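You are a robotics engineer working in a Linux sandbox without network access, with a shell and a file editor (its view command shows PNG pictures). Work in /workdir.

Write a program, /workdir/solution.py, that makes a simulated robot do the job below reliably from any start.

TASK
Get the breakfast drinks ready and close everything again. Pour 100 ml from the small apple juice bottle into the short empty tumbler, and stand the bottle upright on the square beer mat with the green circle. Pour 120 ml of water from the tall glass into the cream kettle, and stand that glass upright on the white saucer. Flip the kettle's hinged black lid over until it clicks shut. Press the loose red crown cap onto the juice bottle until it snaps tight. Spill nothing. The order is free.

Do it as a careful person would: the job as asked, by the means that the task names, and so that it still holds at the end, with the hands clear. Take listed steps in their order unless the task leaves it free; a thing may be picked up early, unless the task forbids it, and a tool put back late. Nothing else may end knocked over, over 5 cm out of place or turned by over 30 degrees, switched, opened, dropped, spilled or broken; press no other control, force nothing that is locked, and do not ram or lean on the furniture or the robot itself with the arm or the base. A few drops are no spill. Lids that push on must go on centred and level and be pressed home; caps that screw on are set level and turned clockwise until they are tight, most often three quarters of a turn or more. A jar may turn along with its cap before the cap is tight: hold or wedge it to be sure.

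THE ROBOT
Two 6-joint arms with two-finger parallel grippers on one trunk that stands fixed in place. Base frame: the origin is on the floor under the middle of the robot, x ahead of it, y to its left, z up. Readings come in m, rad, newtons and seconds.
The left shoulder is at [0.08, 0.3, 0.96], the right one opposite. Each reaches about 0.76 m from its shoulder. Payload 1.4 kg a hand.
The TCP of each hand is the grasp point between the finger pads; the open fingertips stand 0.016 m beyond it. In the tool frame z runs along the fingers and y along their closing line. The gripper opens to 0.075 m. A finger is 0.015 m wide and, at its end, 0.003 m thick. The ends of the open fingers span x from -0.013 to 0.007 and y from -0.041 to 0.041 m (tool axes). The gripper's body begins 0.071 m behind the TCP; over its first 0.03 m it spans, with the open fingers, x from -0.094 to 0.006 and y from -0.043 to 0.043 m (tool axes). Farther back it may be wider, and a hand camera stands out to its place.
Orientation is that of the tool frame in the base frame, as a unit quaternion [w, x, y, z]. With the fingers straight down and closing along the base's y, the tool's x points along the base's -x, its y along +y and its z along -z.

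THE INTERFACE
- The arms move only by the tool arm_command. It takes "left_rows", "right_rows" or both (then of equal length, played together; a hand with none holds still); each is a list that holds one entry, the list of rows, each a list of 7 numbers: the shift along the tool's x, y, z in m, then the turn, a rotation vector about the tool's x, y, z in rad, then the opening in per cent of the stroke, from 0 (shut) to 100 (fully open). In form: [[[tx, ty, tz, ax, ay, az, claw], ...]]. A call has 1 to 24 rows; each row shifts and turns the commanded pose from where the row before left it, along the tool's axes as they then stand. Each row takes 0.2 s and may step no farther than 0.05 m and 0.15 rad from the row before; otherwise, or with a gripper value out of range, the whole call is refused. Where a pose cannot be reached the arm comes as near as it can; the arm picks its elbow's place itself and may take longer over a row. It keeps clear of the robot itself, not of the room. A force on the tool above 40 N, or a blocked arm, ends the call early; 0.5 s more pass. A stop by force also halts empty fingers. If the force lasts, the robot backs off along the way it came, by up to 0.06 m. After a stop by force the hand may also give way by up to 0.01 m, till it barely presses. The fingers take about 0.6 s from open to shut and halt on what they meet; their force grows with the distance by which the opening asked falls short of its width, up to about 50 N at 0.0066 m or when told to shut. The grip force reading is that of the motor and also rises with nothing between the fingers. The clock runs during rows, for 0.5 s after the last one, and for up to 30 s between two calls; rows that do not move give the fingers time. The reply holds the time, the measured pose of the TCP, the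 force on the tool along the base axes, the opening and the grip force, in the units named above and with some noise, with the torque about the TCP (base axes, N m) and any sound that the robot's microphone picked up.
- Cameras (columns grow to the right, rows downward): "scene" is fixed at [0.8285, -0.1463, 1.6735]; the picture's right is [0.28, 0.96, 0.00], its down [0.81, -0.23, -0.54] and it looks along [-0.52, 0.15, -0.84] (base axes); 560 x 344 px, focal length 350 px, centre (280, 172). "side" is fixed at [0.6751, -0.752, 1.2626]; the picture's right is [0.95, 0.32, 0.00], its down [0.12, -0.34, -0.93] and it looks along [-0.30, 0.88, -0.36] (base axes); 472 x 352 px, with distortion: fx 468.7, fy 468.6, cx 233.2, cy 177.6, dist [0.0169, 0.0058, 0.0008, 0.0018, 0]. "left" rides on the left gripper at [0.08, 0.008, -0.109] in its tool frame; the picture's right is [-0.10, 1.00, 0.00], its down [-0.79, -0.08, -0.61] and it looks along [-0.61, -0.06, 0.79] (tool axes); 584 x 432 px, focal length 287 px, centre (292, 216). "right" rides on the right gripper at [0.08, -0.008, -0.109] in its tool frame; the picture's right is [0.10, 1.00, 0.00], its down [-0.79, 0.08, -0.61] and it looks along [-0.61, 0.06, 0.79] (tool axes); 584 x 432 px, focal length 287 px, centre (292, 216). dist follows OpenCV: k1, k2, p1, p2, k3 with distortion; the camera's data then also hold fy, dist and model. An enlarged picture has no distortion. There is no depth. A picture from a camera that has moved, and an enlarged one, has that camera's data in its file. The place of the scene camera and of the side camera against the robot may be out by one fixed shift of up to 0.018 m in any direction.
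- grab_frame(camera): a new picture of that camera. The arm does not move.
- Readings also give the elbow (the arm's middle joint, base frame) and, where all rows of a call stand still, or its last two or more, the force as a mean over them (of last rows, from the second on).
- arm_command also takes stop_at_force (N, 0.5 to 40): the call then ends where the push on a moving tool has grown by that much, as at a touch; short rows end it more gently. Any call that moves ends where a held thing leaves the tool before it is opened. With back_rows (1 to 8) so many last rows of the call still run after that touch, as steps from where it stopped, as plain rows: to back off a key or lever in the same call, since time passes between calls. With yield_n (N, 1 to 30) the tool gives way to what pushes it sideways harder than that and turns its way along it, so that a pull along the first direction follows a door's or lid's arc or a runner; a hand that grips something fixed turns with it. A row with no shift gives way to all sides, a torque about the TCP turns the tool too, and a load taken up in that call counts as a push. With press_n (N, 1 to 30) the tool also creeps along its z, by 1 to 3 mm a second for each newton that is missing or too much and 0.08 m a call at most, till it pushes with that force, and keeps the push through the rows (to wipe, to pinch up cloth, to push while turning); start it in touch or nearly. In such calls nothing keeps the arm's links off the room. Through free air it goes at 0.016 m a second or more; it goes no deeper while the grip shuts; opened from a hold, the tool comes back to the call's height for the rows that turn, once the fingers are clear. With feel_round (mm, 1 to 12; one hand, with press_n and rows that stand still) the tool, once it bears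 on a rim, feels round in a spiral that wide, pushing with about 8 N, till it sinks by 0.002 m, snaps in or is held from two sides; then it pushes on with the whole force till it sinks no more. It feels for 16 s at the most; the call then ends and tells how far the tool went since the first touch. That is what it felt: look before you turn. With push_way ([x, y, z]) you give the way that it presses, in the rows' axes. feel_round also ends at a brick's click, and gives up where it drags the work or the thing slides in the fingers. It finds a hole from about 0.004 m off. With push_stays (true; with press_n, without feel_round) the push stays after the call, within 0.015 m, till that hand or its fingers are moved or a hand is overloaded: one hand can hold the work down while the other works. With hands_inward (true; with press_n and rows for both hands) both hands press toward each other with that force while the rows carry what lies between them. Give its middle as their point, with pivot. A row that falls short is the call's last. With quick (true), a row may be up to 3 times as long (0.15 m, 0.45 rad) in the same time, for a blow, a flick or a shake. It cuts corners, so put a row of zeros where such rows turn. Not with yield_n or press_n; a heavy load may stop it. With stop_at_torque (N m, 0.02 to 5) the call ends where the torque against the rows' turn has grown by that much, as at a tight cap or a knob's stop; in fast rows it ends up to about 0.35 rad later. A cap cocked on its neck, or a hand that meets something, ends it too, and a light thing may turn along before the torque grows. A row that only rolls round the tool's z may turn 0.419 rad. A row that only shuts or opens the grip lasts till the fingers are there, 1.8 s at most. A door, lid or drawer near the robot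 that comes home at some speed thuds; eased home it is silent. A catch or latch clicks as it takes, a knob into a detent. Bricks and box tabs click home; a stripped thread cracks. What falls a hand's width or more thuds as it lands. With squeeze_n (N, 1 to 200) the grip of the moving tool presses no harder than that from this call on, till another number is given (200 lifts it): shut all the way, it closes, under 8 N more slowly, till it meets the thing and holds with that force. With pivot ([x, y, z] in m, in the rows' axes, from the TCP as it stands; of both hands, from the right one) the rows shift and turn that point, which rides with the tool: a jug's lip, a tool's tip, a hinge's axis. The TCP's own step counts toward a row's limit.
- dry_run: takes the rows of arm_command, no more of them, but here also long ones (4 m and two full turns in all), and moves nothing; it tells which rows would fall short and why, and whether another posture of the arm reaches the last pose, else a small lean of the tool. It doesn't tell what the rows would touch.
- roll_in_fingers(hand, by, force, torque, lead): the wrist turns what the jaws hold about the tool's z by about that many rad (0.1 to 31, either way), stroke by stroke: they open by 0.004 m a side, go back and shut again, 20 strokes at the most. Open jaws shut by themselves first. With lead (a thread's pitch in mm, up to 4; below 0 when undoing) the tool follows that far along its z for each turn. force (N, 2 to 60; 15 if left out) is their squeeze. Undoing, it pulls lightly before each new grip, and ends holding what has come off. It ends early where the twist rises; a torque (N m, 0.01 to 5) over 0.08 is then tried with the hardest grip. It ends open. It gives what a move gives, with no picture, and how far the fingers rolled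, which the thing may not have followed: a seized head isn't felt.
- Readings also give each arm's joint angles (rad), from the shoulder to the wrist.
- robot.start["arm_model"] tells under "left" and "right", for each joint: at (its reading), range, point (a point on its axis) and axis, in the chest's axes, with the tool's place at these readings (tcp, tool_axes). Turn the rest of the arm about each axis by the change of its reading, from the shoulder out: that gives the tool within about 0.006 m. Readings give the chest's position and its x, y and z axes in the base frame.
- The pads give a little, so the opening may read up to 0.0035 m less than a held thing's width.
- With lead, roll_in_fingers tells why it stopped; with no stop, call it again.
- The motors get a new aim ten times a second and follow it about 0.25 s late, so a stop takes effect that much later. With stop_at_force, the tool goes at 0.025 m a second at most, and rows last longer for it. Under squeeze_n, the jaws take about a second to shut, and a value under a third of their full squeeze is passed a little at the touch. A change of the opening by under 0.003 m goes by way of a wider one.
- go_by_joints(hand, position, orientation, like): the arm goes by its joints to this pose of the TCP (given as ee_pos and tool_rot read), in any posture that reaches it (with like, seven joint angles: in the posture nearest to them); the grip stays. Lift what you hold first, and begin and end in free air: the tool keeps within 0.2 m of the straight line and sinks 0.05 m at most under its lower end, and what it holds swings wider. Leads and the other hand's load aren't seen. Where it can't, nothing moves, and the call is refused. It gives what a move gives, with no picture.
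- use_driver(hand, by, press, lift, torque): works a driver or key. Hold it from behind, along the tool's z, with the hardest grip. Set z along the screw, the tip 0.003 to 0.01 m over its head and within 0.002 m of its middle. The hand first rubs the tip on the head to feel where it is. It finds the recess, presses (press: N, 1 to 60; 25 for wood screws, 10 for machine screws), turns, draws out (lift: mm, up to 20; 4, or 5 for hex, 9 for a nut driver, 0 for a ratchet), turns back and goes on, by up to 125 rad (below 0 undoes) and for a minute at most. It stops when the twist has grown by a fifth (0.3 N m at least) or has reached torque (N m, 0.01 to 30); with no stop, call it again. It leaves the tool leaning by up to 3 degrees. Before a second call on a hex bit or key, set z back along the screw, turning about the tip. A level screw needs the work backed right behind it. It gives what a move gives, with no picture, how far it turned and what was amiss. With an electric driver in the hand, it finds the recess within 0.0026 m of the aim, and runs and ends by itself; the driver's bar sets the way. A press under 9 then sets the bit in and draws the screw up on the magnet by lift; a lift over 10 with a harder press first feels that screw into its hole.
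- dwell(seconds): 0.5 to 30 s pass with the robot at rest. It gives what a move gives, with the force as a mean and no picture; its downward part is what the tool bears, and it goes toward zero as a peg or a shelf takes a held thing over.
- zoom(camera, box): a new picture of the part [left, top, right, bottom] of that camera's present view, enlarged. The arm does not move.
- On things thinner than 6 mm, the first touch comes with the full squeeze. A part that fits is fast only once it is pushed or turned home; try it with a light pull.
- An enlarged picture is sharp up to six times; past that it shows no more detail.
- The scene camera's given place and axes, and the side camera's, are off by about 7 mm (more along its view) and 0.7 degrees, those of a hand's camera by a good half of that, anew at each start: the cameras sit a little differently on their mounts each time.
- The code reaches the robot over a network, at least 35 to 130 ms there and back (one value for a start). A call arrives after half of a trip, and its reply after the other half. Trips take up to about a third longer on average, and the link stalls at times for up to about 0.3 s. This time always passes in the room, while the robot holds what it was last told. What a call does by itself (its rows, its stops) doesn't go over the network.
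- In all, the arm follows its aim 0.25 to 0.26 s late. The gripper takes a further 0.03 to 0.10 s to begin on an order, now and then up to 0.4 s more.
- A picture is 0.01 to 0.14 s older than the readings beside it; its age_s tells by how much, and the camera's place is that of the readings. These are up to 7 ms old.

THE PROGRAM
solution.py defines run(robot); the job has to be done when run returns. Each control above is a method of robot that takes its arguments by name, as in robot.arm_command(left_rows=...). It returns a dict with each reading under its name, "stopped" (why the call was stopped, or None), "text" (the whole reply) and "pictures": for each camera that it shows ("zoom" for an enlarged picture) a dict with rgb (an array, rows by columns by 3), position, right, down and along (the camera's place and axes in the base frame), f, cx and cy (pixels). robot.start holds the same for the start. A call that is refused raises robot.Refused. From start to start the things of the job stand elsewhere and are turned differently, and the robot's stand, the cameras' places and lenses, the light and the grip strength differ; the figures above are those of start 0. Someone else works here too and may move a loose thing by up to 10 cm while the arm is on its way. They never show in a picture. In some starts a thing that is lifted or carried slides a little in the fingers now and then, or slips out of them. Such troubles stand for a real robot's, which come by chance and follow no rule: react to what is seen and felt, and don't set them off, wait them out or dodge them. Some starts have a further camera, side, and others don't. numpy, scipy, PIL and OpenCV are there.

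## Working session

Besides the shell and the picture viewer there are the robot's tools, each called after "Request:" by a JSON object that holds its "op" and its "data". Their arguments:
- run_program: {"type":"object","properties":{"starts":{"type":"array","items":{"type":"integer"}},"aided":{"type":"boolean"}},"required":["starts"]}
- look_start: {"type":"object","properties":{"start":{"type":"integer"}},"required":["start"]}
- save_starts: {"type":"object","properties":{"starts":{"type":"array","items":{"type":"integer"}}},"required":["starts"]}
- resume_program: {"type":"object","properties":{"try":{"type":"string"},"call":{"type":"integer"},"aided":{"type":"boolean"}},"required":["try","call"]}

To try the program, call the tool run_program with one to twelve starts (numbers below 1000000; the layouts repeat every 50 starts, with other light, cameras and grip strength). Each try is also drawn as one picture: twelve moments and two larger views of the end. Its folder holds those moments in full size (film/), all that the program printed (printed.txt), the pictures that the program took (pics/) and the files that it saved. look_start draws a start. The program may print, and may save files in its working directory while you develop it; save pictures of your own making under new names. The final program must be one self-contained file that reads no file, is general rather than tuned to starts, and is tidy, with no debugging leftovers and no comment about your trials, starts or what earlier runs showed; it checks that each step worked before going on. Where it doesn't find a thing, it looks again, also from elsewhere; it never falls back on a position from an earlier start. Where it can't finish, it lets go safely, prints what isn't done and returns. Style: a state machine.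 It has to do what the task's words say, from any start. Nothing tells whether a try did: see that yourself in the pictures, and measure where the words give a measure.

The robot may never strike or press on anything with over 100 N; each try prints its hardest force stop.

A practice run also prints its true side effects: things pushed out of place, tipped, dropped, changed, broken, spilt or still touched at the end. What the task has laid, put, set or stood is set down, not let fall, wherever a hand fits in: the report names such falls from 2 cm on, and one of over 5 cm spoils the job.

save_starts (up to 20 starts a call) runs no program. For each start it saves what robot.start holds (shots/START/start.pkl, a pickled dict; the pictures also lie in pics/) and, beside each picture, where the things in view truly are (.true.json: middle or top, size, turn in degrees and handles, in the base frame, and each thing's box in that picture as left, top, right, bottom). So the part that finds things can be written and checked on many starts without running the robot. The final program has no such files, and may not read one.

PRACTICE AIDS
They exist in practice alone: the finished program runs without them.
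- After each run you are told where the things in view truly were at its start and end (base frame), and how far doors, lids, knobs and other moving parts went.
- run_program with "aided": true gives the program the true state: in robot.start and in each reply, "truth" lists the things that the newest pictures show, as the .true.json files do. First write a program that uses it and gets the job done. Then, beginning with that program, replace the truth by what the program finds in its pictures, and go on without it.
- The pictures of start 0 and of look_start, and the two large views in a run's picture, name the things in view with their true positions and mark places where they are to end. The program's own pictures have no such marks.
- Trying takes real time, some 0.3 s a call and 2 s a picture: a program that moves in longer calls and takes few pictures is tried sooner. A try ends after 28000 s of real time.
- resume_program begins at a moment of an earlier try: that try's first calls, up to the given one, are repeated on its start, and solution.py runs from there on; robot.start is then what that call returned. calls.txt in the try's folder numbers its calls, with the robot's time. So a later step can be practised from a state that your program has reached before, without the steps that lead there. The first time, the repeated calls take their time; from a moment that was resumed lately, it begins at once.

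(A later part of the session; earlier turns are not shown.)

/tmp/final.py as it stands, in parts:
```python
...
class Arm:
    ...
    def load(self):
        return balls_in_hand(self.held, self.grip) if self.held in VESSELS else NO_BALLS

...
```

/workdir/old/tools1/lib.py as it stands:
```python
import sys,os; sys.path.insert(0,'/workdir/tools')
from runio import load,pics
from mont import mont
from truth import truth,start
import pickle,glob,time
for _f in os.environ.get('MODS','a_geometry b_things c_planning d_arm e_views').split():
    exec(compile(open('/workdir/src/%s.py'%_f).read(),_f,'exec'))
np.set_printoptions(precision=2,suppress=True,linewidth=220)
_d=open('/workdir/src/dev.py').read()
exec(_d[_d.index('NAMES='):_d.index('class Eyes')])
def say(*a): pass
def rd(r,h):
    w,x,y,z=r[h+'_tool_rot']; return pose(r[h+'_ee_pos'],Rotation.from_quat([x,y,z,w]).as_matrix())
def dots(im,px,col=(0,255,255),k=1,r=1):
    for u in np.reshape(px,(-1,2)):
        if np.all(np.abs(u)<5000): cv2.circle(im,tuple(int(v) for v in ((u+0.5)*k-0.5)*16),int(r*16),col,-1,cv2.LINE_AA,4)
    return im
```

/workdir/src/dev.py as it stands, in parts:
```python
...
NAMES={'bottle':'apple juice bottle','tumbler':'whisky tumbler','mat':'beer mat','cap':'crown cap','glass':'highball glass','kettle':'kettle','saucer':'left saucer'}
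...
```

Request:
{"op": "run_program", "data": {"starts": [231,224,205,66,76,132,101,121,119,3,5,58], "aided": true}}

```text
start 231: the program ran to its end; ended at 426 s after 334 calls; force stops 0; side effects: none; picture: runs/064_start231/film.png
truly, at the start (base frame, m): apple juice bottle middle [0.681, 0.274, 0.841], turned -139.0 degrees; whisky tumbler middle [0.603, 0.381, 0.79], turned -20.0 degrees; beer mat middle [0.42, 0.377, 0.747], turned -69.0 degrees; highball glass middle [0.602, 0.08, 0.821], turned 147.0 degrees; kettle middle [0.485, -0.142, 0.844], turned -177.0 degrees; left saucer middle [0.383, 0.036, 0.753], turned -94.0 degrees; kettle lid middle [0.463, -0.144, 1.002], turned to 81.8 degrees (shut 0.0, open 82.0); crown cap middle [0.4, 0.16, 0.75], turned 90.0 degrees; kettle switch middle [0.455, -0.047, 0.768], turned to 0.0 degrees (shut 0.0, open 14.0)
truly, at the end (base frame, m): apple juice bottle middle [0.423, 0.378, 0.843], turned -139.0 degrees; whisky tumbler middle [0.603, 0.381, 0.79], turned -20.0 degrees; beer mat middle [0.42, 0.377, 0.747], turned -69.0 degrees; highball glass middle [0.382, 0.037, 0.827], turned 178.0 degrees; kettle middle [0.485, -0.142, 0.844], turned -177.0 degrees; left saucer middle [0.383, 0.036, 0.753], turned -94.0 degrees; kettle lid middle [0.513, -0.141, 0.945], turned to -0.0 degrees (shut 0.0, open 82.0); crown cap middle [0.423, 0.378, 0.938], turned 155.0 degrees
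truly, parts that move: kettle lid turns from 0 (shut) to 82 (open) degrees: 81.8 at the start, -0 to 81.8 on the way, -0 at the end; kettle switch turns from 0 (shut) to 14 (open) degrees: 0 at the start, 0 to 0 on the way, 0 at the end
All done.
Poured 101 ml of 100 ml into the tumbler.
Poured 115 ml of 120 ml into the kettle.

start 224: the program ran to its end; ended at 505 s after 394 calls; force stops 0; side effects: none; picture: runs/064_start224/film.png
truly, at the start (base frame, m): apple juice bottle middle [0.513, 0.165, 0.841], turned -83.0 degrees; whisky tumbler middle [0.469, 0.264, 0.79], turned -121.0 degrees; beer mat middle [0.321, 0.31, 0.747], turned 6.0 degrees; highball glass middle [0.389, 0.13, 0.821], turned -178.0 degrees; kettle middle [0.499, -0.134, 0.844], turned 41.0 degrees; left saucer middle [0.287, -0.221, 0.753], turned -87.0 degrees; kettle lid middle [0.515, -0.119, 1.002], turned to 81.8 degrees (shut 0.0, open 82.0); kettle switch middle [0.58, -0.191, 0.768], turned to 0.0 degrees (shut 0.0, open 14.0); crown cap middle [0.3, 0.11, 0.75], turned 90.0 degrees; table menu middle [0.77, 0.19, 0.816], turned -90.0 degrees
truly, at the end (base frame, m): apple juice bottle middle [0.319, 0.315, 0.843], turned -79.0 degrees; whisky tumbler middle [0.469, 0.264, 0.79], turned -121.0 degrees; beer mat middle [0.321, 0.31, 0.747], turned 6.0 degrees; highball glass middle [0.284, -0.229, 0.828], turned -108.0 degrees; kettle middle [0.499, -0.134, 0.844], turned 41.0 degrees; left saucer middle [0.287, -0.221, 0.753], turned -87.0 degrees; kettle lid middle [0.477, -0.152, 0.945], turned to -0.0 degrees (shut 0.0, open 82.0); crown cap middle [0.319, 0.315, 0.938], turned 134.0 degrees
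truly, parts that move: kettle lid turns from 0 (shut) to 82 (open) degrees: 81.8 at the start, -0 to 81.8 on the way, -0 at the end; kettle switch turns from 0 (shut) to 14 (open) degrees: 0 at the start, 0 to 0 on the way, 0 at the end
Trouble with the glass: the glass slipped in the fingers
Trouble with the glass: the glass slipped in the fingers
All done.
Poured 97 ml of 100 ml into the tumbler.
Poured 121 ml of 120 ml into the kettle.

start 205: the program ran to its end; ended at 416 s after 320 calls; force stops 0; side effects: none; picture: runs/064_start205/film.png
truly, at the start (base frame, m): apple juice bottle middle [0.667, 0.086, 0.841], turned 19.0 degrees; whisky tumbler middle [0.694, 0.211, 0.79], turned -106.0 degrees; beer mat middle [0.486, 0.241, 0.747], turned -104.0 degrees; highball glass middle [0.537, 0.128, 0.821], turned 74.0 degrees; kettle middle [0.621, -0.121, 0.844], turned 128.0 degrees; left saucer middle [0.322, -0.082, 0.753], turned 18.0 degrees; kettle lid middle [0.607, -0.104, 1.002], turned to 81.8 degrees (shut 0.0, open 82.0); crown cap middle [0.35, 0.11, 0.75], turned 90.0 degrees; kettle switch middle [0.683, -0.043, 0.768], turned to 0.0 degrees (shut 0.0, open 14.0); table menu middle [0.82, 0.19, 0.816], turned -90.0 degrees
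truly, at the end (base frame, m): apple juice bottle middle [0.482, 0.24, 0.843], turned 18.0 degrees; whisky tumbler middle [0.694, 0.211, 0.79], turned -106.0 degrees; beer mat middle [0.486, 0.241, 0.747], turned -104.0 degrees; highball glass middle [0.32, -0.074, 0.828], turned 106.0 degrees; kettle middle [0.621, -0.121, 0.844], turned 128.0 degrees; left saucer middle [0.322, -0.082, 0.753], turned 17.0 degrees; kettle lid middle [0.637, -0.144, 0.945], turned to -0.0 degrees (shut 0.0, open 82.0); crown cap middle [0.482, 0.24, 0.938], turned 115.0 degrees
truly, parts that move: kettle lid turns from 0 (shut) to 82 (open) degrees: 81.8 at the start, -0 to 81.8 on the way, -0 at the end; kettle switch turns from 0 (shut) to 14 (open) degrees: 0 at the start, 0 to 0 on the way, 0 at the end
All done.
Poured 102 ml of 100 ml into the tumbler.
Poured 115 ml of 120 ml into the kettle.

start 66: the program ran to its end; ended at 498 s after 374 calls; force stops 0; side effects: none; picture: runs/064_start66/film.png
truly, at the start (base frame, m): apple juice bottle middle [0.628, 0.191, 0.841], turned 27.0 degrees; whisky tumbler middle [0.582, 0.331, 0.79], turned -33.0 degrees; beer mat middle [0.354, 0.312, 0.747], turned 39.0 degrees; highball glass middle [0.432, 0.081, 0.821], turned -136.0 degrees; kettle middle [0.57, -0.066, 0.844], turned 179.0 degrees; left saucer middle [0.277, 0.003, 0.753], turned 40.0 degrees; kettle lid middle [0.548, -0.066, 1.002], turned to 81.8 degrees (shut 0.0, open 82.0); crown cap middle [0.3, 0.16, 0.75], turned 90.0 degrees; kettle switch middle [0.547, 0.031, 0.768], turned to 0.0 degrees (shut 0.0, open 14.0); table menu middle [0.77, 0.24, 0.816], turned -90.0 degrees; salt cellar middle [0.79, 0.12, 0.785],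 turned 90.0 degrees
truly, at the end (base frame, m): apple juice bottle middle [0.352, 0.315, 0.843], turned 72.0 degrees; whisky tumbler middle [0.582, 0.331, 0.79], turned -32.0 degrees; beer mat middle [0.354, 0.312, 0.747], turned 39.0 degrees; highball glass middle [0.277, 0.01, 0.828], turned -120.0 degrees; kettle middle [0.57, -0.066, 0.844], turned 179.0 degrees; left saucer middle [0.277, 0.003, 0.753], turned 40.0 degrees; kettle lid middle [0.598, -0.066, 0.945], turned to -0.0 degrees (shut 0.0, open 82.0); crown cap middle [0.352, 0.315, 0.938], turned -66.0 degrees
truly, parts that move: kettle lid turns from 0 (shut) to 82 (open) degrees: 81.8 at the start, -0 to 81.8 on the way, -0 at the end; kettle switch turns from 0 (shut) to 14 (open) degrees: 0 at the start, 0 to 0 on the way, 0 at the end
All done.
Poured 98 ml of 100 ml into the tumbler.
Poured 118 ml of 120 ml into the kettle.

start 76: the program ran to its end; ended at 573 s after 494 calls; force stops 0; side effects: none; picture: runs/064_start76/film.png
truly, at the start (base frame, m): apple juice bottle middle [0.446, 0.134, 0.841], turned 3.0 degrees; whisky tumbler middle [0.672, 0.265, 0.79], turned 84.0 degrees; beer mat middle [0.385, 0.263, 0.747], turned 76.0 degrees; highball glass middle [0.308, -0.049, 0.821], turned -128.0 degrees; kettle middle [0.538, -0.239, 0.844], turned 176.0 degrees; left saucer middle [0.288, -0.168, 0.753], turned 92.0 degrees; kettle lid middle [0.516, -0.237, 1.002], turned to 81.8 degrees (shut 0.0, open 82.0); kettle switch middle [0.521, -0.14, 0.768], turned to 0.0 degrees (shut 0.0, open 14.0); crown cap middle [0.3, 0.06, 0.75], turned 90.0 degrees; table menu middle [0.77, 0.14, 0.816], turned -90.0 degrees
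truly, at the end (base frame, m): apple juice bottle middle [0.385, 0.26, 0.843], turned -61.0 degrees; whisky tumbler middle [0.672, 0.265, 0.79], turned 84.0 degrees; beer mat middle [0.385, 0.263, 0.747], turned 76.0 degrees; highball glass middle [0.287, -0.162, 0.828], turned -129.0 degrees; kettle middle [0.538, -0.239, 0.844], turned 176.0 degrees; left saucer middle [0.288, -0.168, 0.753], turned 92.0 degrees; kettle lid middle [0.566, -0.241, 0.945], turned to -0.0 degrees (shut 0.0, open 82.0); crown cap middle [0.385, 0.26, 0.938], turned -143.0 degrees
truly, parts that move: kettle lid turns from 0 (shut) to 82 (open) degrees: 81.8 at the start, -0 to 81.8 on the way, -0 at the end; kettle switch turns from 0 (shut) to 14 (open) degrees: 0 at the start, 0 to 0 on the way, 0 at the end
Trouble with the bottle: the bottle slipped in the fingers
Trouble with the glass: the glass slipped in the fingers
All done.
Poured 99 ml of 100 ml into the tumbler.
Poured 121 ml of 120 ml into the kettle.

start 132: the program ran to its end; ended at 413 s after 314 calls; force stops 0; side effects: none; picture: runs/064_start132/film.png
truly, at the start (base frame, m): apple juice bottle middle [0.622, -0.028, 0.841], turned -157.0 degrees; whisky tumbler middle [0.567, 0.254, 0.79], turned 147.0 degrees; beer mat middle [0.379, 0.164, 0.747], turned 97.0 degrees; highball glass middle [0.503, 0.076, 0.821], turned -108.0 degrees; kettle middle [0.593, -0.207, 0.844], turned -78.0 degrees; left saucer middle [0.38, -0.13, 0.753], turned -155.0 degrees; kettle lid middle [0.598, -0.228, 1.002], turned to 81.8 degrees (shut 0.0, open 82.0); kettle switch middle [0.503, -0.25, 0.768], turned to 0.0 degrees (shut 0.0, open 14.0); crown cap middle [0.35, 0.06, 0.75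], turned 90.0 degrees
truly, at the end (base frame, m): apple juice bottle middle [0.378, 0.164, 0.843], turned -171.0 degrees; whisky tumbler middle [0.567, 0.254, 0.79], turned 147.0 degrees; beer mat middle [0.379, 0.164, 0.747], turned 96.0 degrees; highball glass middle [0.378, -0.131, 0.827], turned -86.0 degrees; kettle middle [0.593, -0.207, 0.844], turned -78.0 degrees; left saucer middle [0.38, -0.13, 0.753], turned -155.0 degrees; kettle lid middle [0.587, -0.179, 0.945], turned to -0.0 degrees (shut 0.0, open 82.0); crown cap middle [0.378, 0.164, 0.938], turned 132.0 degrees
truly, parts that move: kettle lid turns from 0 (shut) to 82 (open) degrees: 81.8 at the start, -0 to 81.8 on the way, -0 at the end; kettle switch turns from 0 (shut) to 14 (open) degrees: 0 at the start, 0 to 0 on the way, 0 at the end
All done.
Poured 105 ml of 100 ml into the tumbler.
Poured 123 ml of 120 ml into the kettle.

start 101: the program ran to its end; ended at 439 s after 360 calls; force stops 0; side effects: none; picture: runs/064_start101/film.png
truly, at the start (base frame, m): apple juice bottle middle [0.444, 0.188, 0.841], turned -75.0 degrees; whisky tumbler middle [0.571, 0.162, 0.79], turned 123.0 degrees; beer mat middle [0.416, 0.303, 0.747], turned -80.0 degrees; highball glass middle [0.545, 0.047, 0.821], turned -138.0 degrees; kettle middle [0.553, -0.143, 0.844], turned 23.0 degrees; left saucer middle [0.281, -0.187, 0.753], turned -2.0 degrees; kettle lid middle [0.573, -0.134, 1.002], turned to 81.8 degrees (shut 0.0, open 82.0); crown cap middle [0.3, 0.11, 0.75], turned 90.0 degrees; kettle switch middle [0.613, -0.222, 0.768], turned to 0.0 degrees (shut 0.0, open 14.0); table menu middle [0.77, 0.19, 0.816], turned -90.0 degrees
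truly, at the end (base frame, m): apple juice bottle middle [0.413, 0.305, 0.843], turned -71.0 degrees; whisky tumbler middle [0.571, 0.162, 0.79], turned 123.0 degrees; beer mat middle [0.416, 0.303, 0.747], turned -80.0 degrees; highball glass middle [0.282, -0.192, 0.827], turned 156.0 degrees; kettle middle [0.553, -0.143, 0.844], turned 23.0 degrees; left saucer middle [0.281, -0.187, 0.753], turned -2.0 degrees; kettle lid middle [0.527, -0.153, 0.945], turned to -0.0 degrees (shut 0.0, open 82.0); crown cap middle [0.413, 0.305, 0.938], turned -116.0 degrees
truly, parts that move: kettle lid turns from 0 (shut) to 82 (open) degrees: 81.8 at the start, -0 to 81.8 on the way, -0 at the end; kettle switch turns from 0 (shut) to 14 (open) degrees: 0 at the start, 0 to 0 on the way, 0 at the end
All done.
Poured 102 ml of 100 ml into the tumbler.
Poured 118 ml of 120 ml into the kettle.

start 121: the program ran to its end; ended at 401 s after 338 calls; force stops 0; side effects: none; picture: runs/064_start121/film.png
truly, at the start (base frame, m): apple juice bottle middle [0.623, 0.126, 0.841], turned 3.0 degrees; whisky tumbler middle [0.687, 0.368, 0.79], turned 87.0 degrees; beer mat middle [0.455, 0.225, 0.747], turned -6.0 degrees; highball glass middle [0.547, 0.111, 0.821], turned 92.0 degrees; kettle middle [0.63, -0.093, 0.844], turned -4.0 degrees; left saucer middle [0.269, -0.027, 0.753], turned 104.0 degrees; kettle lid middle [0.652, -0.094, 1.002], turned to 81.8 degrees (shut 0.0, open 82.0); crown cap middle [0.3, 0.16, 0.75], turned 90.0 degrees; kettle switch middle [0.647, -0.191, 0.768], turned to 0.0 degrees (shut 0.0, open 14.0); table menu middle [0.77, 0.24, 0.816], turned -90.0 degrees; salt cellar middle [0.79, 0.12, 0.785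], turned 90.0 degrees
truly, at the end (base frame, m): apple juice bottle middle [0.457, 0.225, 0.843], turned 3.0 degrees; whisky tumbler middle [0.687, 0.368, 0.79], turned 87.0 degrees; beer mat middle [0.455, 0.225, 0.747], turned -6.0 degrees; highball glass middle [0.263, -0.027, 0.827], turned 139.0 degrees; kettle middle [0.63, -0.093, 0.844], turned -4.0 degrees; left saucer middle [0.269, -0.027, 0.753], turned 104.0 degrees; kettle lid middle [0.602, -0.091, 0.945], turned to -0.0 degrees (shut 0.0, open 82.0); crown cap middle [0.457, 0.225, 0.938], turned 116.0 degrees
truly, parts that move: kettle lid turns from 0 (shut) to 82 (open) degrees: 81.8 at the start, -0 to 81.8 on the way, -0 at the end; kettle switch turns from 0 (shut) to 14 (open) degrees: 0 at the start, 0 to 0 on the way, 0 at the end
All done.
Poured 95 ml of 100 ml into the tumbler.
Poured 118 ml of 120 ml into the kettle.

start 119: the program ran to its end; ended at 358 s after 295 calls; force stops 0; side effects: none; picture: runs/064_start119/film.png
truly, at the start (base frame, m): apple juice bottle middle [0.476, 0.159, 0.841], turned 57.0 degrees; whisky tumbler middle [0.538, 0.264, 0.79], turned -92.0 degrees; beer mat middle [0.275, 0.204, 0.747], turned -55.0 degrees; highball glass middle [0.312, -0.047, 0.821], turned 142.0 degrees; kettle middle [0.563, -0.166, 0.844], turned -14.0 degrees; left saucer middle [0.281, -0.238, 0.753], turned 167.0 degrees; kettle lid middle [0.584, -0.171, 1.002], turned to 81.8 degrees (shut 0.0, open 82.0); kettle switch middle [0.563, -0.266, 0.768], turned to 0.0 degrees (shut 0.0, open 14.0); crown cap middle [0.3, 0.06, 0.75], turned 90.0 degrees; table menu middle [0.77, 0.14, 0.816], turned -90.0 degrees
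truly, at the end (base frame, m): apple juice bottle middle [0.273, 0.206, 0.843], turned 82.0 degrees; whisky tumbler middle [0.538, 0.264, 0.79], turned -92.0 degrees; beer mat middle [0.275, 0.204, 0.747], turned -55.0 degrees; highball glass middle [0.28, -0.24, 0.827], turned 121.0 degrees; kettle middle [0.563, -0.166, 0.844], turned -14.0 degrees; left saucer middle [0.281, -0.238, 0.753], turned 167.0 degrees; kettle lid middle [0.535, -0.159, 0.945], turned to -0.0 degrees (shut 0.0, open 82.0); crown cap middle [0.273, 0.206, 0.938], turned 108.0 degrees
truly, parts that move: kettle lid turns from 0 (shut) to 82 (open) degrees: 81.8 at the start, -0 to 81.8 on the way, -0 at the end; kettle switch turns from 0 (shut) to 14 (open) degrees: 0 at the start, 0 to 0 on the way, 0 at the end
All done.
Poured 99 ml of 100 ml into the tumbler.
Poured 119 ml of 120 ml into the kettle.

start 3: the program ran to its end; ended at 411 s after 328 calls; force stops 0; side effects: none; picture: runs/064_start3/film.png
truly, at the start (base frame, m): apple juice bottle middle [0.581, 0.209, 0.841], turned -124.0 degrees; whisky tumbler middle [0.593, 0.385, 0.79], turned -1.0 degrees; beer mat middle [0.383, 0.319, 0.747], turned 109.0 degrees; highball glass middle [0.427, 0.112, 0.821], turned -32.0 degrees; kettle middle [0.544, -0.112, 0.844], turned -176.0 degrees; left saucer middle [0.316, -0.094, 0.753], turned 108.0 degrees; kettle lid middle [0.522, -0.114, 1.002], turned to 81.8 degrees (shut 0.0, open 82.0); crown cap middle [0.35, 0.16, 0.75], turned 90.0 degrees; kettle switch middle [0.514, -0.017, 0.768], turned to 0.0 degrees (shut 0.0, open 14.0); table menu middle [0.82, 0.24, 0.816], turned -90.0 degrees
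truly, at the end (base frame, m): apple juice bottle middle [0.391, 0.321, 0.843], turned -92.0 degrees; whisky tumbler middle [0.593, 0.385, 0.79], turned -1.0 degrees; beer mat middle [0.384, 0.319, 0.747], turned 109.0 degrees; highball glass middle [0.314, -0.089, 0.827], turned 0.0 degrees; kettle middle [0.544, -0.112, 0.844], turned -176.0 degrees; left saucer middle [0.316, -0.094, 0.753], turned 108.0 degrees; kettle lid middle [0.572, -0.111, 0.945], turned to -0.0 degrees (shut 0.0, open 82.0); crown cap middle [0.391, 0.321, 0.938], turned 120.0 degrees
truly, parts that move: kettle lid turns from 0 (shut) to 82 (open) degrees: 81.8 at the start, -0 to 81.8 on the way, -0 at the end; kettle switch turns from 0 (shut) to 14 (open) degrees: 0 at the start, 0 to 0 on the way, 0 at the end
All done.
Poured 98 ml of 100 ml into the tumbler.
Poured 122 ml of 120 ml into the kettle.

start 5: the program ran to its end; ended at 491 s after 384 calls; force stops 0; side effects: none; picture: runs/064_start5/film.png
truly, at the start (base frame, m): apple juice bottle middle [0.667, 0.086, 0.841], turned 19.0 degrees; whisky tumbler middle [0.694, 0.211, 0.79], turned -106.0 degrees; beer mat middle [0.486, 0.241, 0.747], turned -104.0 degrees; highball glass middle [0.537, 0.128, 0.821], turned 74.0 degrees; kettle middle [0.621, -0.121, 0.844], turned 128.0 degrees; left saucer middle [0.322, -0.082, 0.753], turned 18.0 degrees; kettle lid middle [0.607, -0.104, 1.002], turned to 81.8 degrees (shut 0.0, open 82.0); crown cap middle [0.35, 0.11, 0.75], turned 90.0 degrees; kettle switch middle [0.683, -0.043, 0.768], turned to 0.0 degrees (shut 0.0, open 14.0); table menu middle [0.82, 0.19, 0.816], turned -90.0 degrees
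truly, at the end (base frame, m): apple juice bottle middle [0.485, 0.24, 0.843], turned 14.0 degrees; whisky tumbler middle [0.694, 0.211, 0.79], turned -106.0 degrees; beer mat middle [0.486, 0.241, 0.747], turned -104.0 degrees; highball glass middle [0.319, -0.085, 0.827], turned 97.0 degrees; kettle middle [0.621, -0.121, 0.844], turned 128.0 degrees; left saucer middle [0.322, -0.082, 0.753], turned 18.0 degrees; kettle lid middle [0.637, -0.144, 0.945], turned to -0.0 degrees (shut 0.0, open 82.0); crown cap middle [0.485, 0.24, 0.938], turned 116.0 degrees
truly, parts that move: kettle lid turns from 0 (shut) to 82 (open) degrees: 81.8 at the start, -0 to 81.8 on the way, -0 at the end; kettle switch turns from 0 (shut) to 14 (open) degrees: 0 at the start, 0 to 0 on the way, 0 at the end
Trouble with the bottle: the bottle slipped in the fingers
Trouble with the bottle: the bottle slipped in the fingers
All done.
Poured 98 ml of 100 ml into the tumbler.
Poured 120 ml of 120 ml into the kettle.

start 58: the program ran to its end; ended at 479 s after 381 calls; force stops 0; side effects: juice tumbler was pushed out of place; picture: runs/064_start58/film.png
truly, at the start (base frame, m): apple juice bottle middle [0.673, 0.133, 0.841], turned -159.0 degrees; whisky tumbler middle [0.628, 0.272, 0.79], turned 112.0 degrees; beer mat middle [0.421, 0.262, 0.747], turned 117.0 degrees; highball glass middle [0.395, -0.008, 0.821], turned 30.0 degrees; kettle middle [0.595, -0.08, 0.844], turned 90.0 degrees; left saucer middle [0.431, -0.208, 0.753], turned -103.0 degrees; kettle lid middle [0.594, -0.058, 1.002], turned to 81.8 degrees (shut 0.0, open 82.0); crown cap middle [0.4, 0.11, 0.75], turned 90.0 degrees; kettle switch middle [0.691, -0.055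, 0.768], turned to 0.0 degrees (shut 0.0, open 14.0)
truly, at the end (base frame, m): apple juice bottle middle [0.427, 0.261, 0.843], turned -134.0 degrees; whisky tumbler middle [0.582, 0.357, 0.79], turned 179.0 degrees; beer mat middle [0.421, 0.262, 0.747], turned 117.0 degrees; highball glass middle [0.426, -0.208, 0.827], turned -36.0 degrees; kettle middle [0.595, -0.08, 0.844], turned 90.0 degrees; left saucer middle [0.431, -0.208, 0.753], turned -103.0 degrees; kettle lid middle [0.594, -0.108, 0.945], turned to -0.0 degrees (shut 0.0, open 82.0); crown cap middle [0.427, 0.261, 0.938], turned -10.0 degrees
truly, parts that move: kettle lid turns from 0 (shut) to 82 (open) degrees: 81.8 at the start, -0 to 81.8 on the way, -0 at the end; kettle switch turns from 0 (shut) to 14 (open) degrees: 0 at the start, 0 to 0 on the way, 0 at the end
Trouble with the bottle: the bottle slipped in the fingers
All done.
Poured 103 ml of 100 ml into the tumbler.
Poured 119 ml of 120 ml into the kettle.
```

```bash
cd /workdir && grep -n "MOVED\|TROUBLE\|STATE\|own \|REPLY\|plan" runs/064_start58/out.txt | cut -c1-200 | head -70
```

```text
1:[0] STATE withdraw survey t 0.0
2:[4] STATE survey survey t 7.9
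15:[45] STATE clear_hands survey t 83.3
16:[45] STATE choose survey t 83.3
17:[45] STATE check_drink bottle t 83.3
27:[49] STATE take_vessel bottle t 83.3
30:[50]    plan bottle left [23.9] [4.7, 0.0, 80.2] pitch 21
38:[66]       own grasp  left 220 width 54.1 [0.7, -0.1, -0.0, 'tilt 0.0/0']
39:[66] STATE lift_vessel bottle t 107.5
43:[70]    !!! MOVED apple juice bottle [0.672, 0.133, 0.875] [0.672, 0.138, 0.845] go_by_joints
45:[72]       own lift  left 220 width 54.7 [1.6, -5.9, 65.4, 'tilt 1.2/2']
46:[72]    !!! MOVED apple juice bottle [0.673, 0.137, 0.842] [0.667, 0.133, 0.842] zoom
48:[73] STATE carry_to_receiver bottle t 111.6
49:[73]    !!! MOVED apple juice bottle [0.667, 0.133, 0.842] [0.671, 0.136, 0.841] zoom
56:[76]    pour plan [33.8] way/turn [-97.  73.] [53.4, 2.3]
57:[76]    !!! MOVED apple juice bottle [0.67, 0.135, 0.841] [0.635, 0.467, 0.89] arm_command
58:[76]    !!! MOVED whisky tumbler [0.628, 0.272, 0.79] [0.582, 0.357, 0.79] arm_command
59:[77] TROUBLE Trouble('the bottle slipped in the fingers') 
60:[77] STATE recover bottle t 116.9
61:[77]    stand plan [35.0]
62:[77]    !!! MOVED apple juice bottle [0.635, 0.467, 0.89] [0.659, 0.136, 0.918] arm_command
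63:[78]    !!! MOVED apple juice bottle [0.659, 0.136, 0.918] [0.657, 0.136, 0.896] go_by_joints
64:[79]    !!! MOVED apple juice bottle [0.657, 0.136, 0.896] [0.659, 0.136, 0.883] go_by_joints
65:[80]    !!! MOVED apple juice bottle [0.659, 0.136, 0.883] [0.658, 0.136, 0.867] go_by_joints
66:[82]    !!! MOVED apple juice bottle [0.657, 0.137, 0.864] [0.65, 0.139, 0.842] go_by_joints
68:[87] STATE clear_hands bottle t 129.6
69:[89] STATE choose bottle t 135.8
70:[89] STATE check_drink bottle t 135.8
88:[105] STATE take_vessel bottle t 157.1
91:[106]    plan bottle left [24.0] [4.7, 0.0, 80.2] pitch 21
99:[118]       own grasp  left 220 width 51.9 [-1.8, -0.4, -0.0, 'tilt 0.0/0']
100:[118] STATE lift_vessel bottle t 170.6
105:[124]       own lift  left 220 width 51.9 [-1.6, 0.2, 1.9, 'tilt 0.3/0']
107:[125] STATE carry_to_receiver bottle t 174.7
114:[128]    pour plan [34.1] way/turn [112. -72.] [50.0, -0.6]
115:[129] STATE pour_pulse bottle t 178.9
118:[131]       own before  left 220 width 51.9 [-0.4, -3.7, 0.0, 'tilt 0.4/0']
119:[132]    REPLY arm_command stopped in row 15 (left hand): the arm was blocked; the commanded pose is now the measured one ['stopped in row 15 (left hand): the arm was blocked; the commanded pose i
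125:[141]       own after  left 148 width 51.5 [0.0, -2.6, 0.2, 'tilt 0.6/1']
129:[144] STATE carry_to_receiver bottle t 197.9
136:[147]    pour plan [34.1] way/turn [112. -72.] [50.0, -0.6]
137:[148] STATE pour_pulse bottle t 199.3
140:[150]       own before  left 151 width 51.5 [-0.5, -2.9, 0.4, 'tilt 0.4/0']
146:[161]       own after  left 120 width 51.5 [-0.2, -2.9, 0.1, 'tilt 0.6/1']
150:[164] STATE carry_to_stand bottle t 216.7
157:[167]    stand plan [22.3]
158:[169]       own stand  left 117 width 51.5 [-1.8, 0.5, 2.8, 'tilt 0.4/0']
163:[179] STATE clear_hands bottle t 227.9
164:[181] STATE choose bottle t 234.1
165:[181] STATE check_drink bottle t 234.1
179:[192] STATE clear_hands bottle t 250.9
180:[192] STATE choose bottle t 250.9
181:[192] STATE take_cap cap t 250.9
192:[197]    cap plan left [30.1] pitch 0
200:[212] STATE carry_cap cap t 266.5
204:[218] STATE aim_cap cap t 272.4
213:[226] STATE press_cap cap t 280.5
219:[232]    REPLY arm_command None ['heard: snap']
222:[235] STATE clear_hands cap t 294.3
223:[237] STATE choose cap t 300.4
224:[237] STATE check_drink glass t 300.4
234:[241] STATE take_vessel glass t 300.4
237:[242]    plan glass right [32.8] [4.9, 0.0, 109.1] pitch 10
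243:[254]       own grasp  left 197 width 58.7 [-2.1, -1.4, 0.0, 'tilt 0.0/1']
244:[254] STATE lift_vessel glass t 315.5
249:[260]       own lift  left 197 width 58.7 [-1.1, -2.9, 0.1, 'tilt 0.1/1']
251:[261] STATE carry_to_receiver glass t 319.7
258:[264]    pour plan [32.6] way/turn [122. -72.] [60.9, -2.3]
259:[265] STATE pour_pulse glass t 325.5
262:[267]       own before  left 197 width 58.2 [-0.3, -3.3, -1.1, 'tilt 0.5/2']
```

View /workdir/runs/064_start58/film.png

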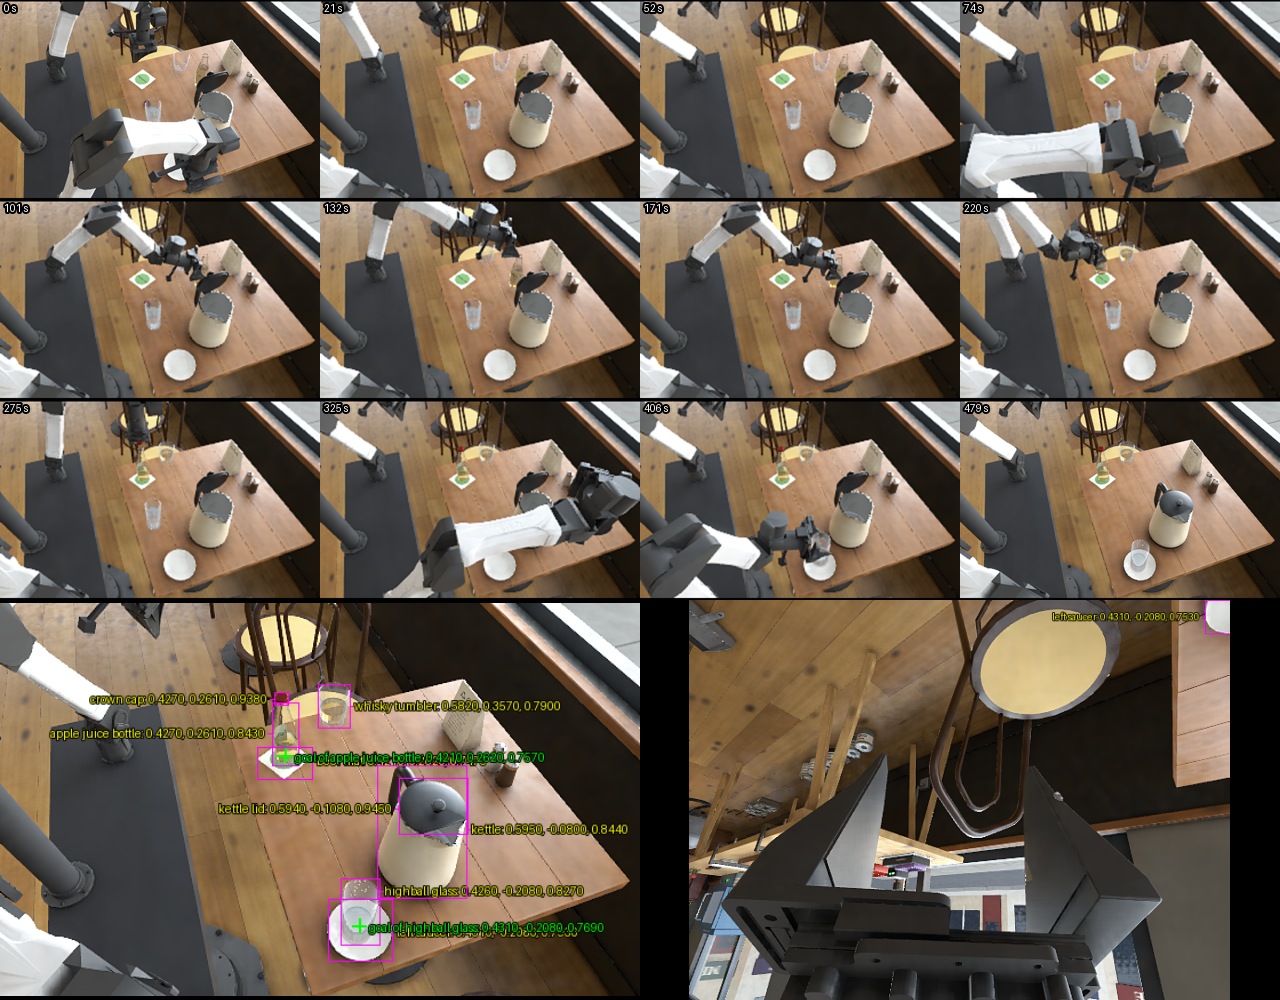

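```bash
cd /workdir && sed -n 36,68p runs/064_start58/out.txt | cut -c1-220; cat > /tmp/s1.py <<'E'
import sys; exec(open('/workdir/tools/lib.py').read())
run,a,b,h,nm=sys.argv[1],int(sys.argv[2]),int(sys.argv[3]),sys.argv[4],sys.argv[5]
L=load(run)
for i in range(a,b):
    n,kw,r,dt=L[i]
    t=[t for t in r.get('truth') or [] if t['name']==NAMES[nm]]
    print(i,n,r.get('time'),'w',r.get(h+'_width'),'F',r.get(h+'_finger_force'),'z',r[h+'_ee_pos'][2] if h+'_ee_pos' in r else None,'f',r.get(h+'_contact_force'),t and (t[0]['centre'],t[0].get('tilt')))
E
python3 /tmp/s1.py 064_start58 62 80 left bottle
```

```text
[62]       presence bottle q 0.65 seen 1.07 ratio 0.99
[65]    grasp bottle width 0.0541 tool err [1.7, -0.2, 0.4]
[66]       own grasp  left 220 width 54.1 [0.7, -0.1, -0.0, 'tilt 0.0/0']
[66] STATE lift_vessel bottle t 107.5
[68]       lift 0.005 borne 4.4 of 4.5 tool err [1.1, -1.3, -3.0] true err [0.2, -0.2, 1.7, 'tilt 0.2/0']
[69]       lift 0.02 borne 3.9 of 4.5 tool err [2.4, -1.3, -0.4] true err [0.3, -0.1, 1.2, 'tilt 0.5/1']
[70]       lift 0.04 borne 4.1 of 4.5 tool err [0.2, -1.1, -3.6] true err [0.2, -0.9, 2.0, 'tilt 0.1/0']
[70]    !!! MOVED apple juice bottle [0.672, 0.133, 0.875] [0.672, 0.138, 0.845] go_by_joints
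[71]       lift 0.06 borne 3.6 of 4.5 tool err [2.8, -2.2, 7.0] true err [2.6, -6.9, 62.4, 'tilt 1.2/2']
[72]       own lift  left 220 width 54.7 [1.6, -5.9, 65.4, 'tilt 1.2/2']
[72]    !!! MOVED apple juice bottle [0.673, 0.137, 0.842] [0.667, 0.133, 0.842] zoom
[73]       grip bottle  swing 0 slide 0 q 0.22 seen 0.70 err [7.6, -1.9, 65.4, 'tilt 1.2/2']
[73] STATE carry_to_receiver bottle t 111.6
[73]    !!! MOVED apple juice bottle [0.667, 0.133, 0.842] [0.671, 0.136, 0.841] zoom
[74]       locate kettle  ['scene'] reach 0.035 moved [0.6, -0.6, 0.0] q 0.75 seen 1.00 err [-0.9, -1.0, -90.0]
[74]       presence kettle q 0.75 seen 1.00 ratio 1.00
[75]       locate glass  ['scene'] reach 0.035 moved [-0.6, 1.2, 0.0] q 0.74 seen 1.00 err [-3.4, 0.6]
[75]       presence glass q 0.70 seen 1.00 ratio 1.00
[76]       locate tumbler  ['scene'] reach 0.035 moved [-0.6, 0.0, 0.0] q 0.73 seen 0.44 err [-1.7, -1.2]
[76]       presence tumbler q 0.66 seen 0.44 ratio 1.00
[76]    pour plan [33.8] way/turn [-97.  73.] [53.4, 2.3]
[76]    !!! MOVED apple juice bottle [0.67, 0.135, 0.841] [0.635, 0.467, 0.89] arm_command
[76]    !!! MOVED whisky tumbler [0.628, 0.272, 0.79] [0.582, 0.357, 0.79] arm_command
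[77] TROUBLE Trouble('the bottle slipped in the fingers') 
[77] STATE recover bottle t 116.9
[77]    stand plan [35.0]
[77]    !!! MOVED apple juice bottle [0.635, 0.467, 0.89] [0.659, 0.136, 0.918] arm_command
[78]    !!! MOVED apple juice bottle [0.659, 0.136, 0.918] [0.657, 0.136, 0.896] go_by_joints
[79]    !!! MOVED apple juice bottle [0.657, 0.136, 0.896] [0.659, 0.136, 0.883] go_by_joints
[80]    !!! MOVED apple juice bottle [0.659, 0.136, 0.883] [0.658, 0.136, 0.867] go_by_joints
[82]    !!! MOVED apple juice bottle [0.657, 0.137, 0.864] [0.65, 0.139, 0.842] go_by_joints
[85]    down: tool err [-1.8, 1.9, -9.4] true err [20.3, -3.8, -10.2, 'tilt 1.0/2']
[87] STATE clear_hands bottle t 129.6Traceback (most recent call last):
  File "/tmp/s1.py", line 5, in <module>
    n,kw,r,dt=L[i]
    ^^^^^^^^^
ValueError: not enough values to unpack (expected 4, got 3)
```

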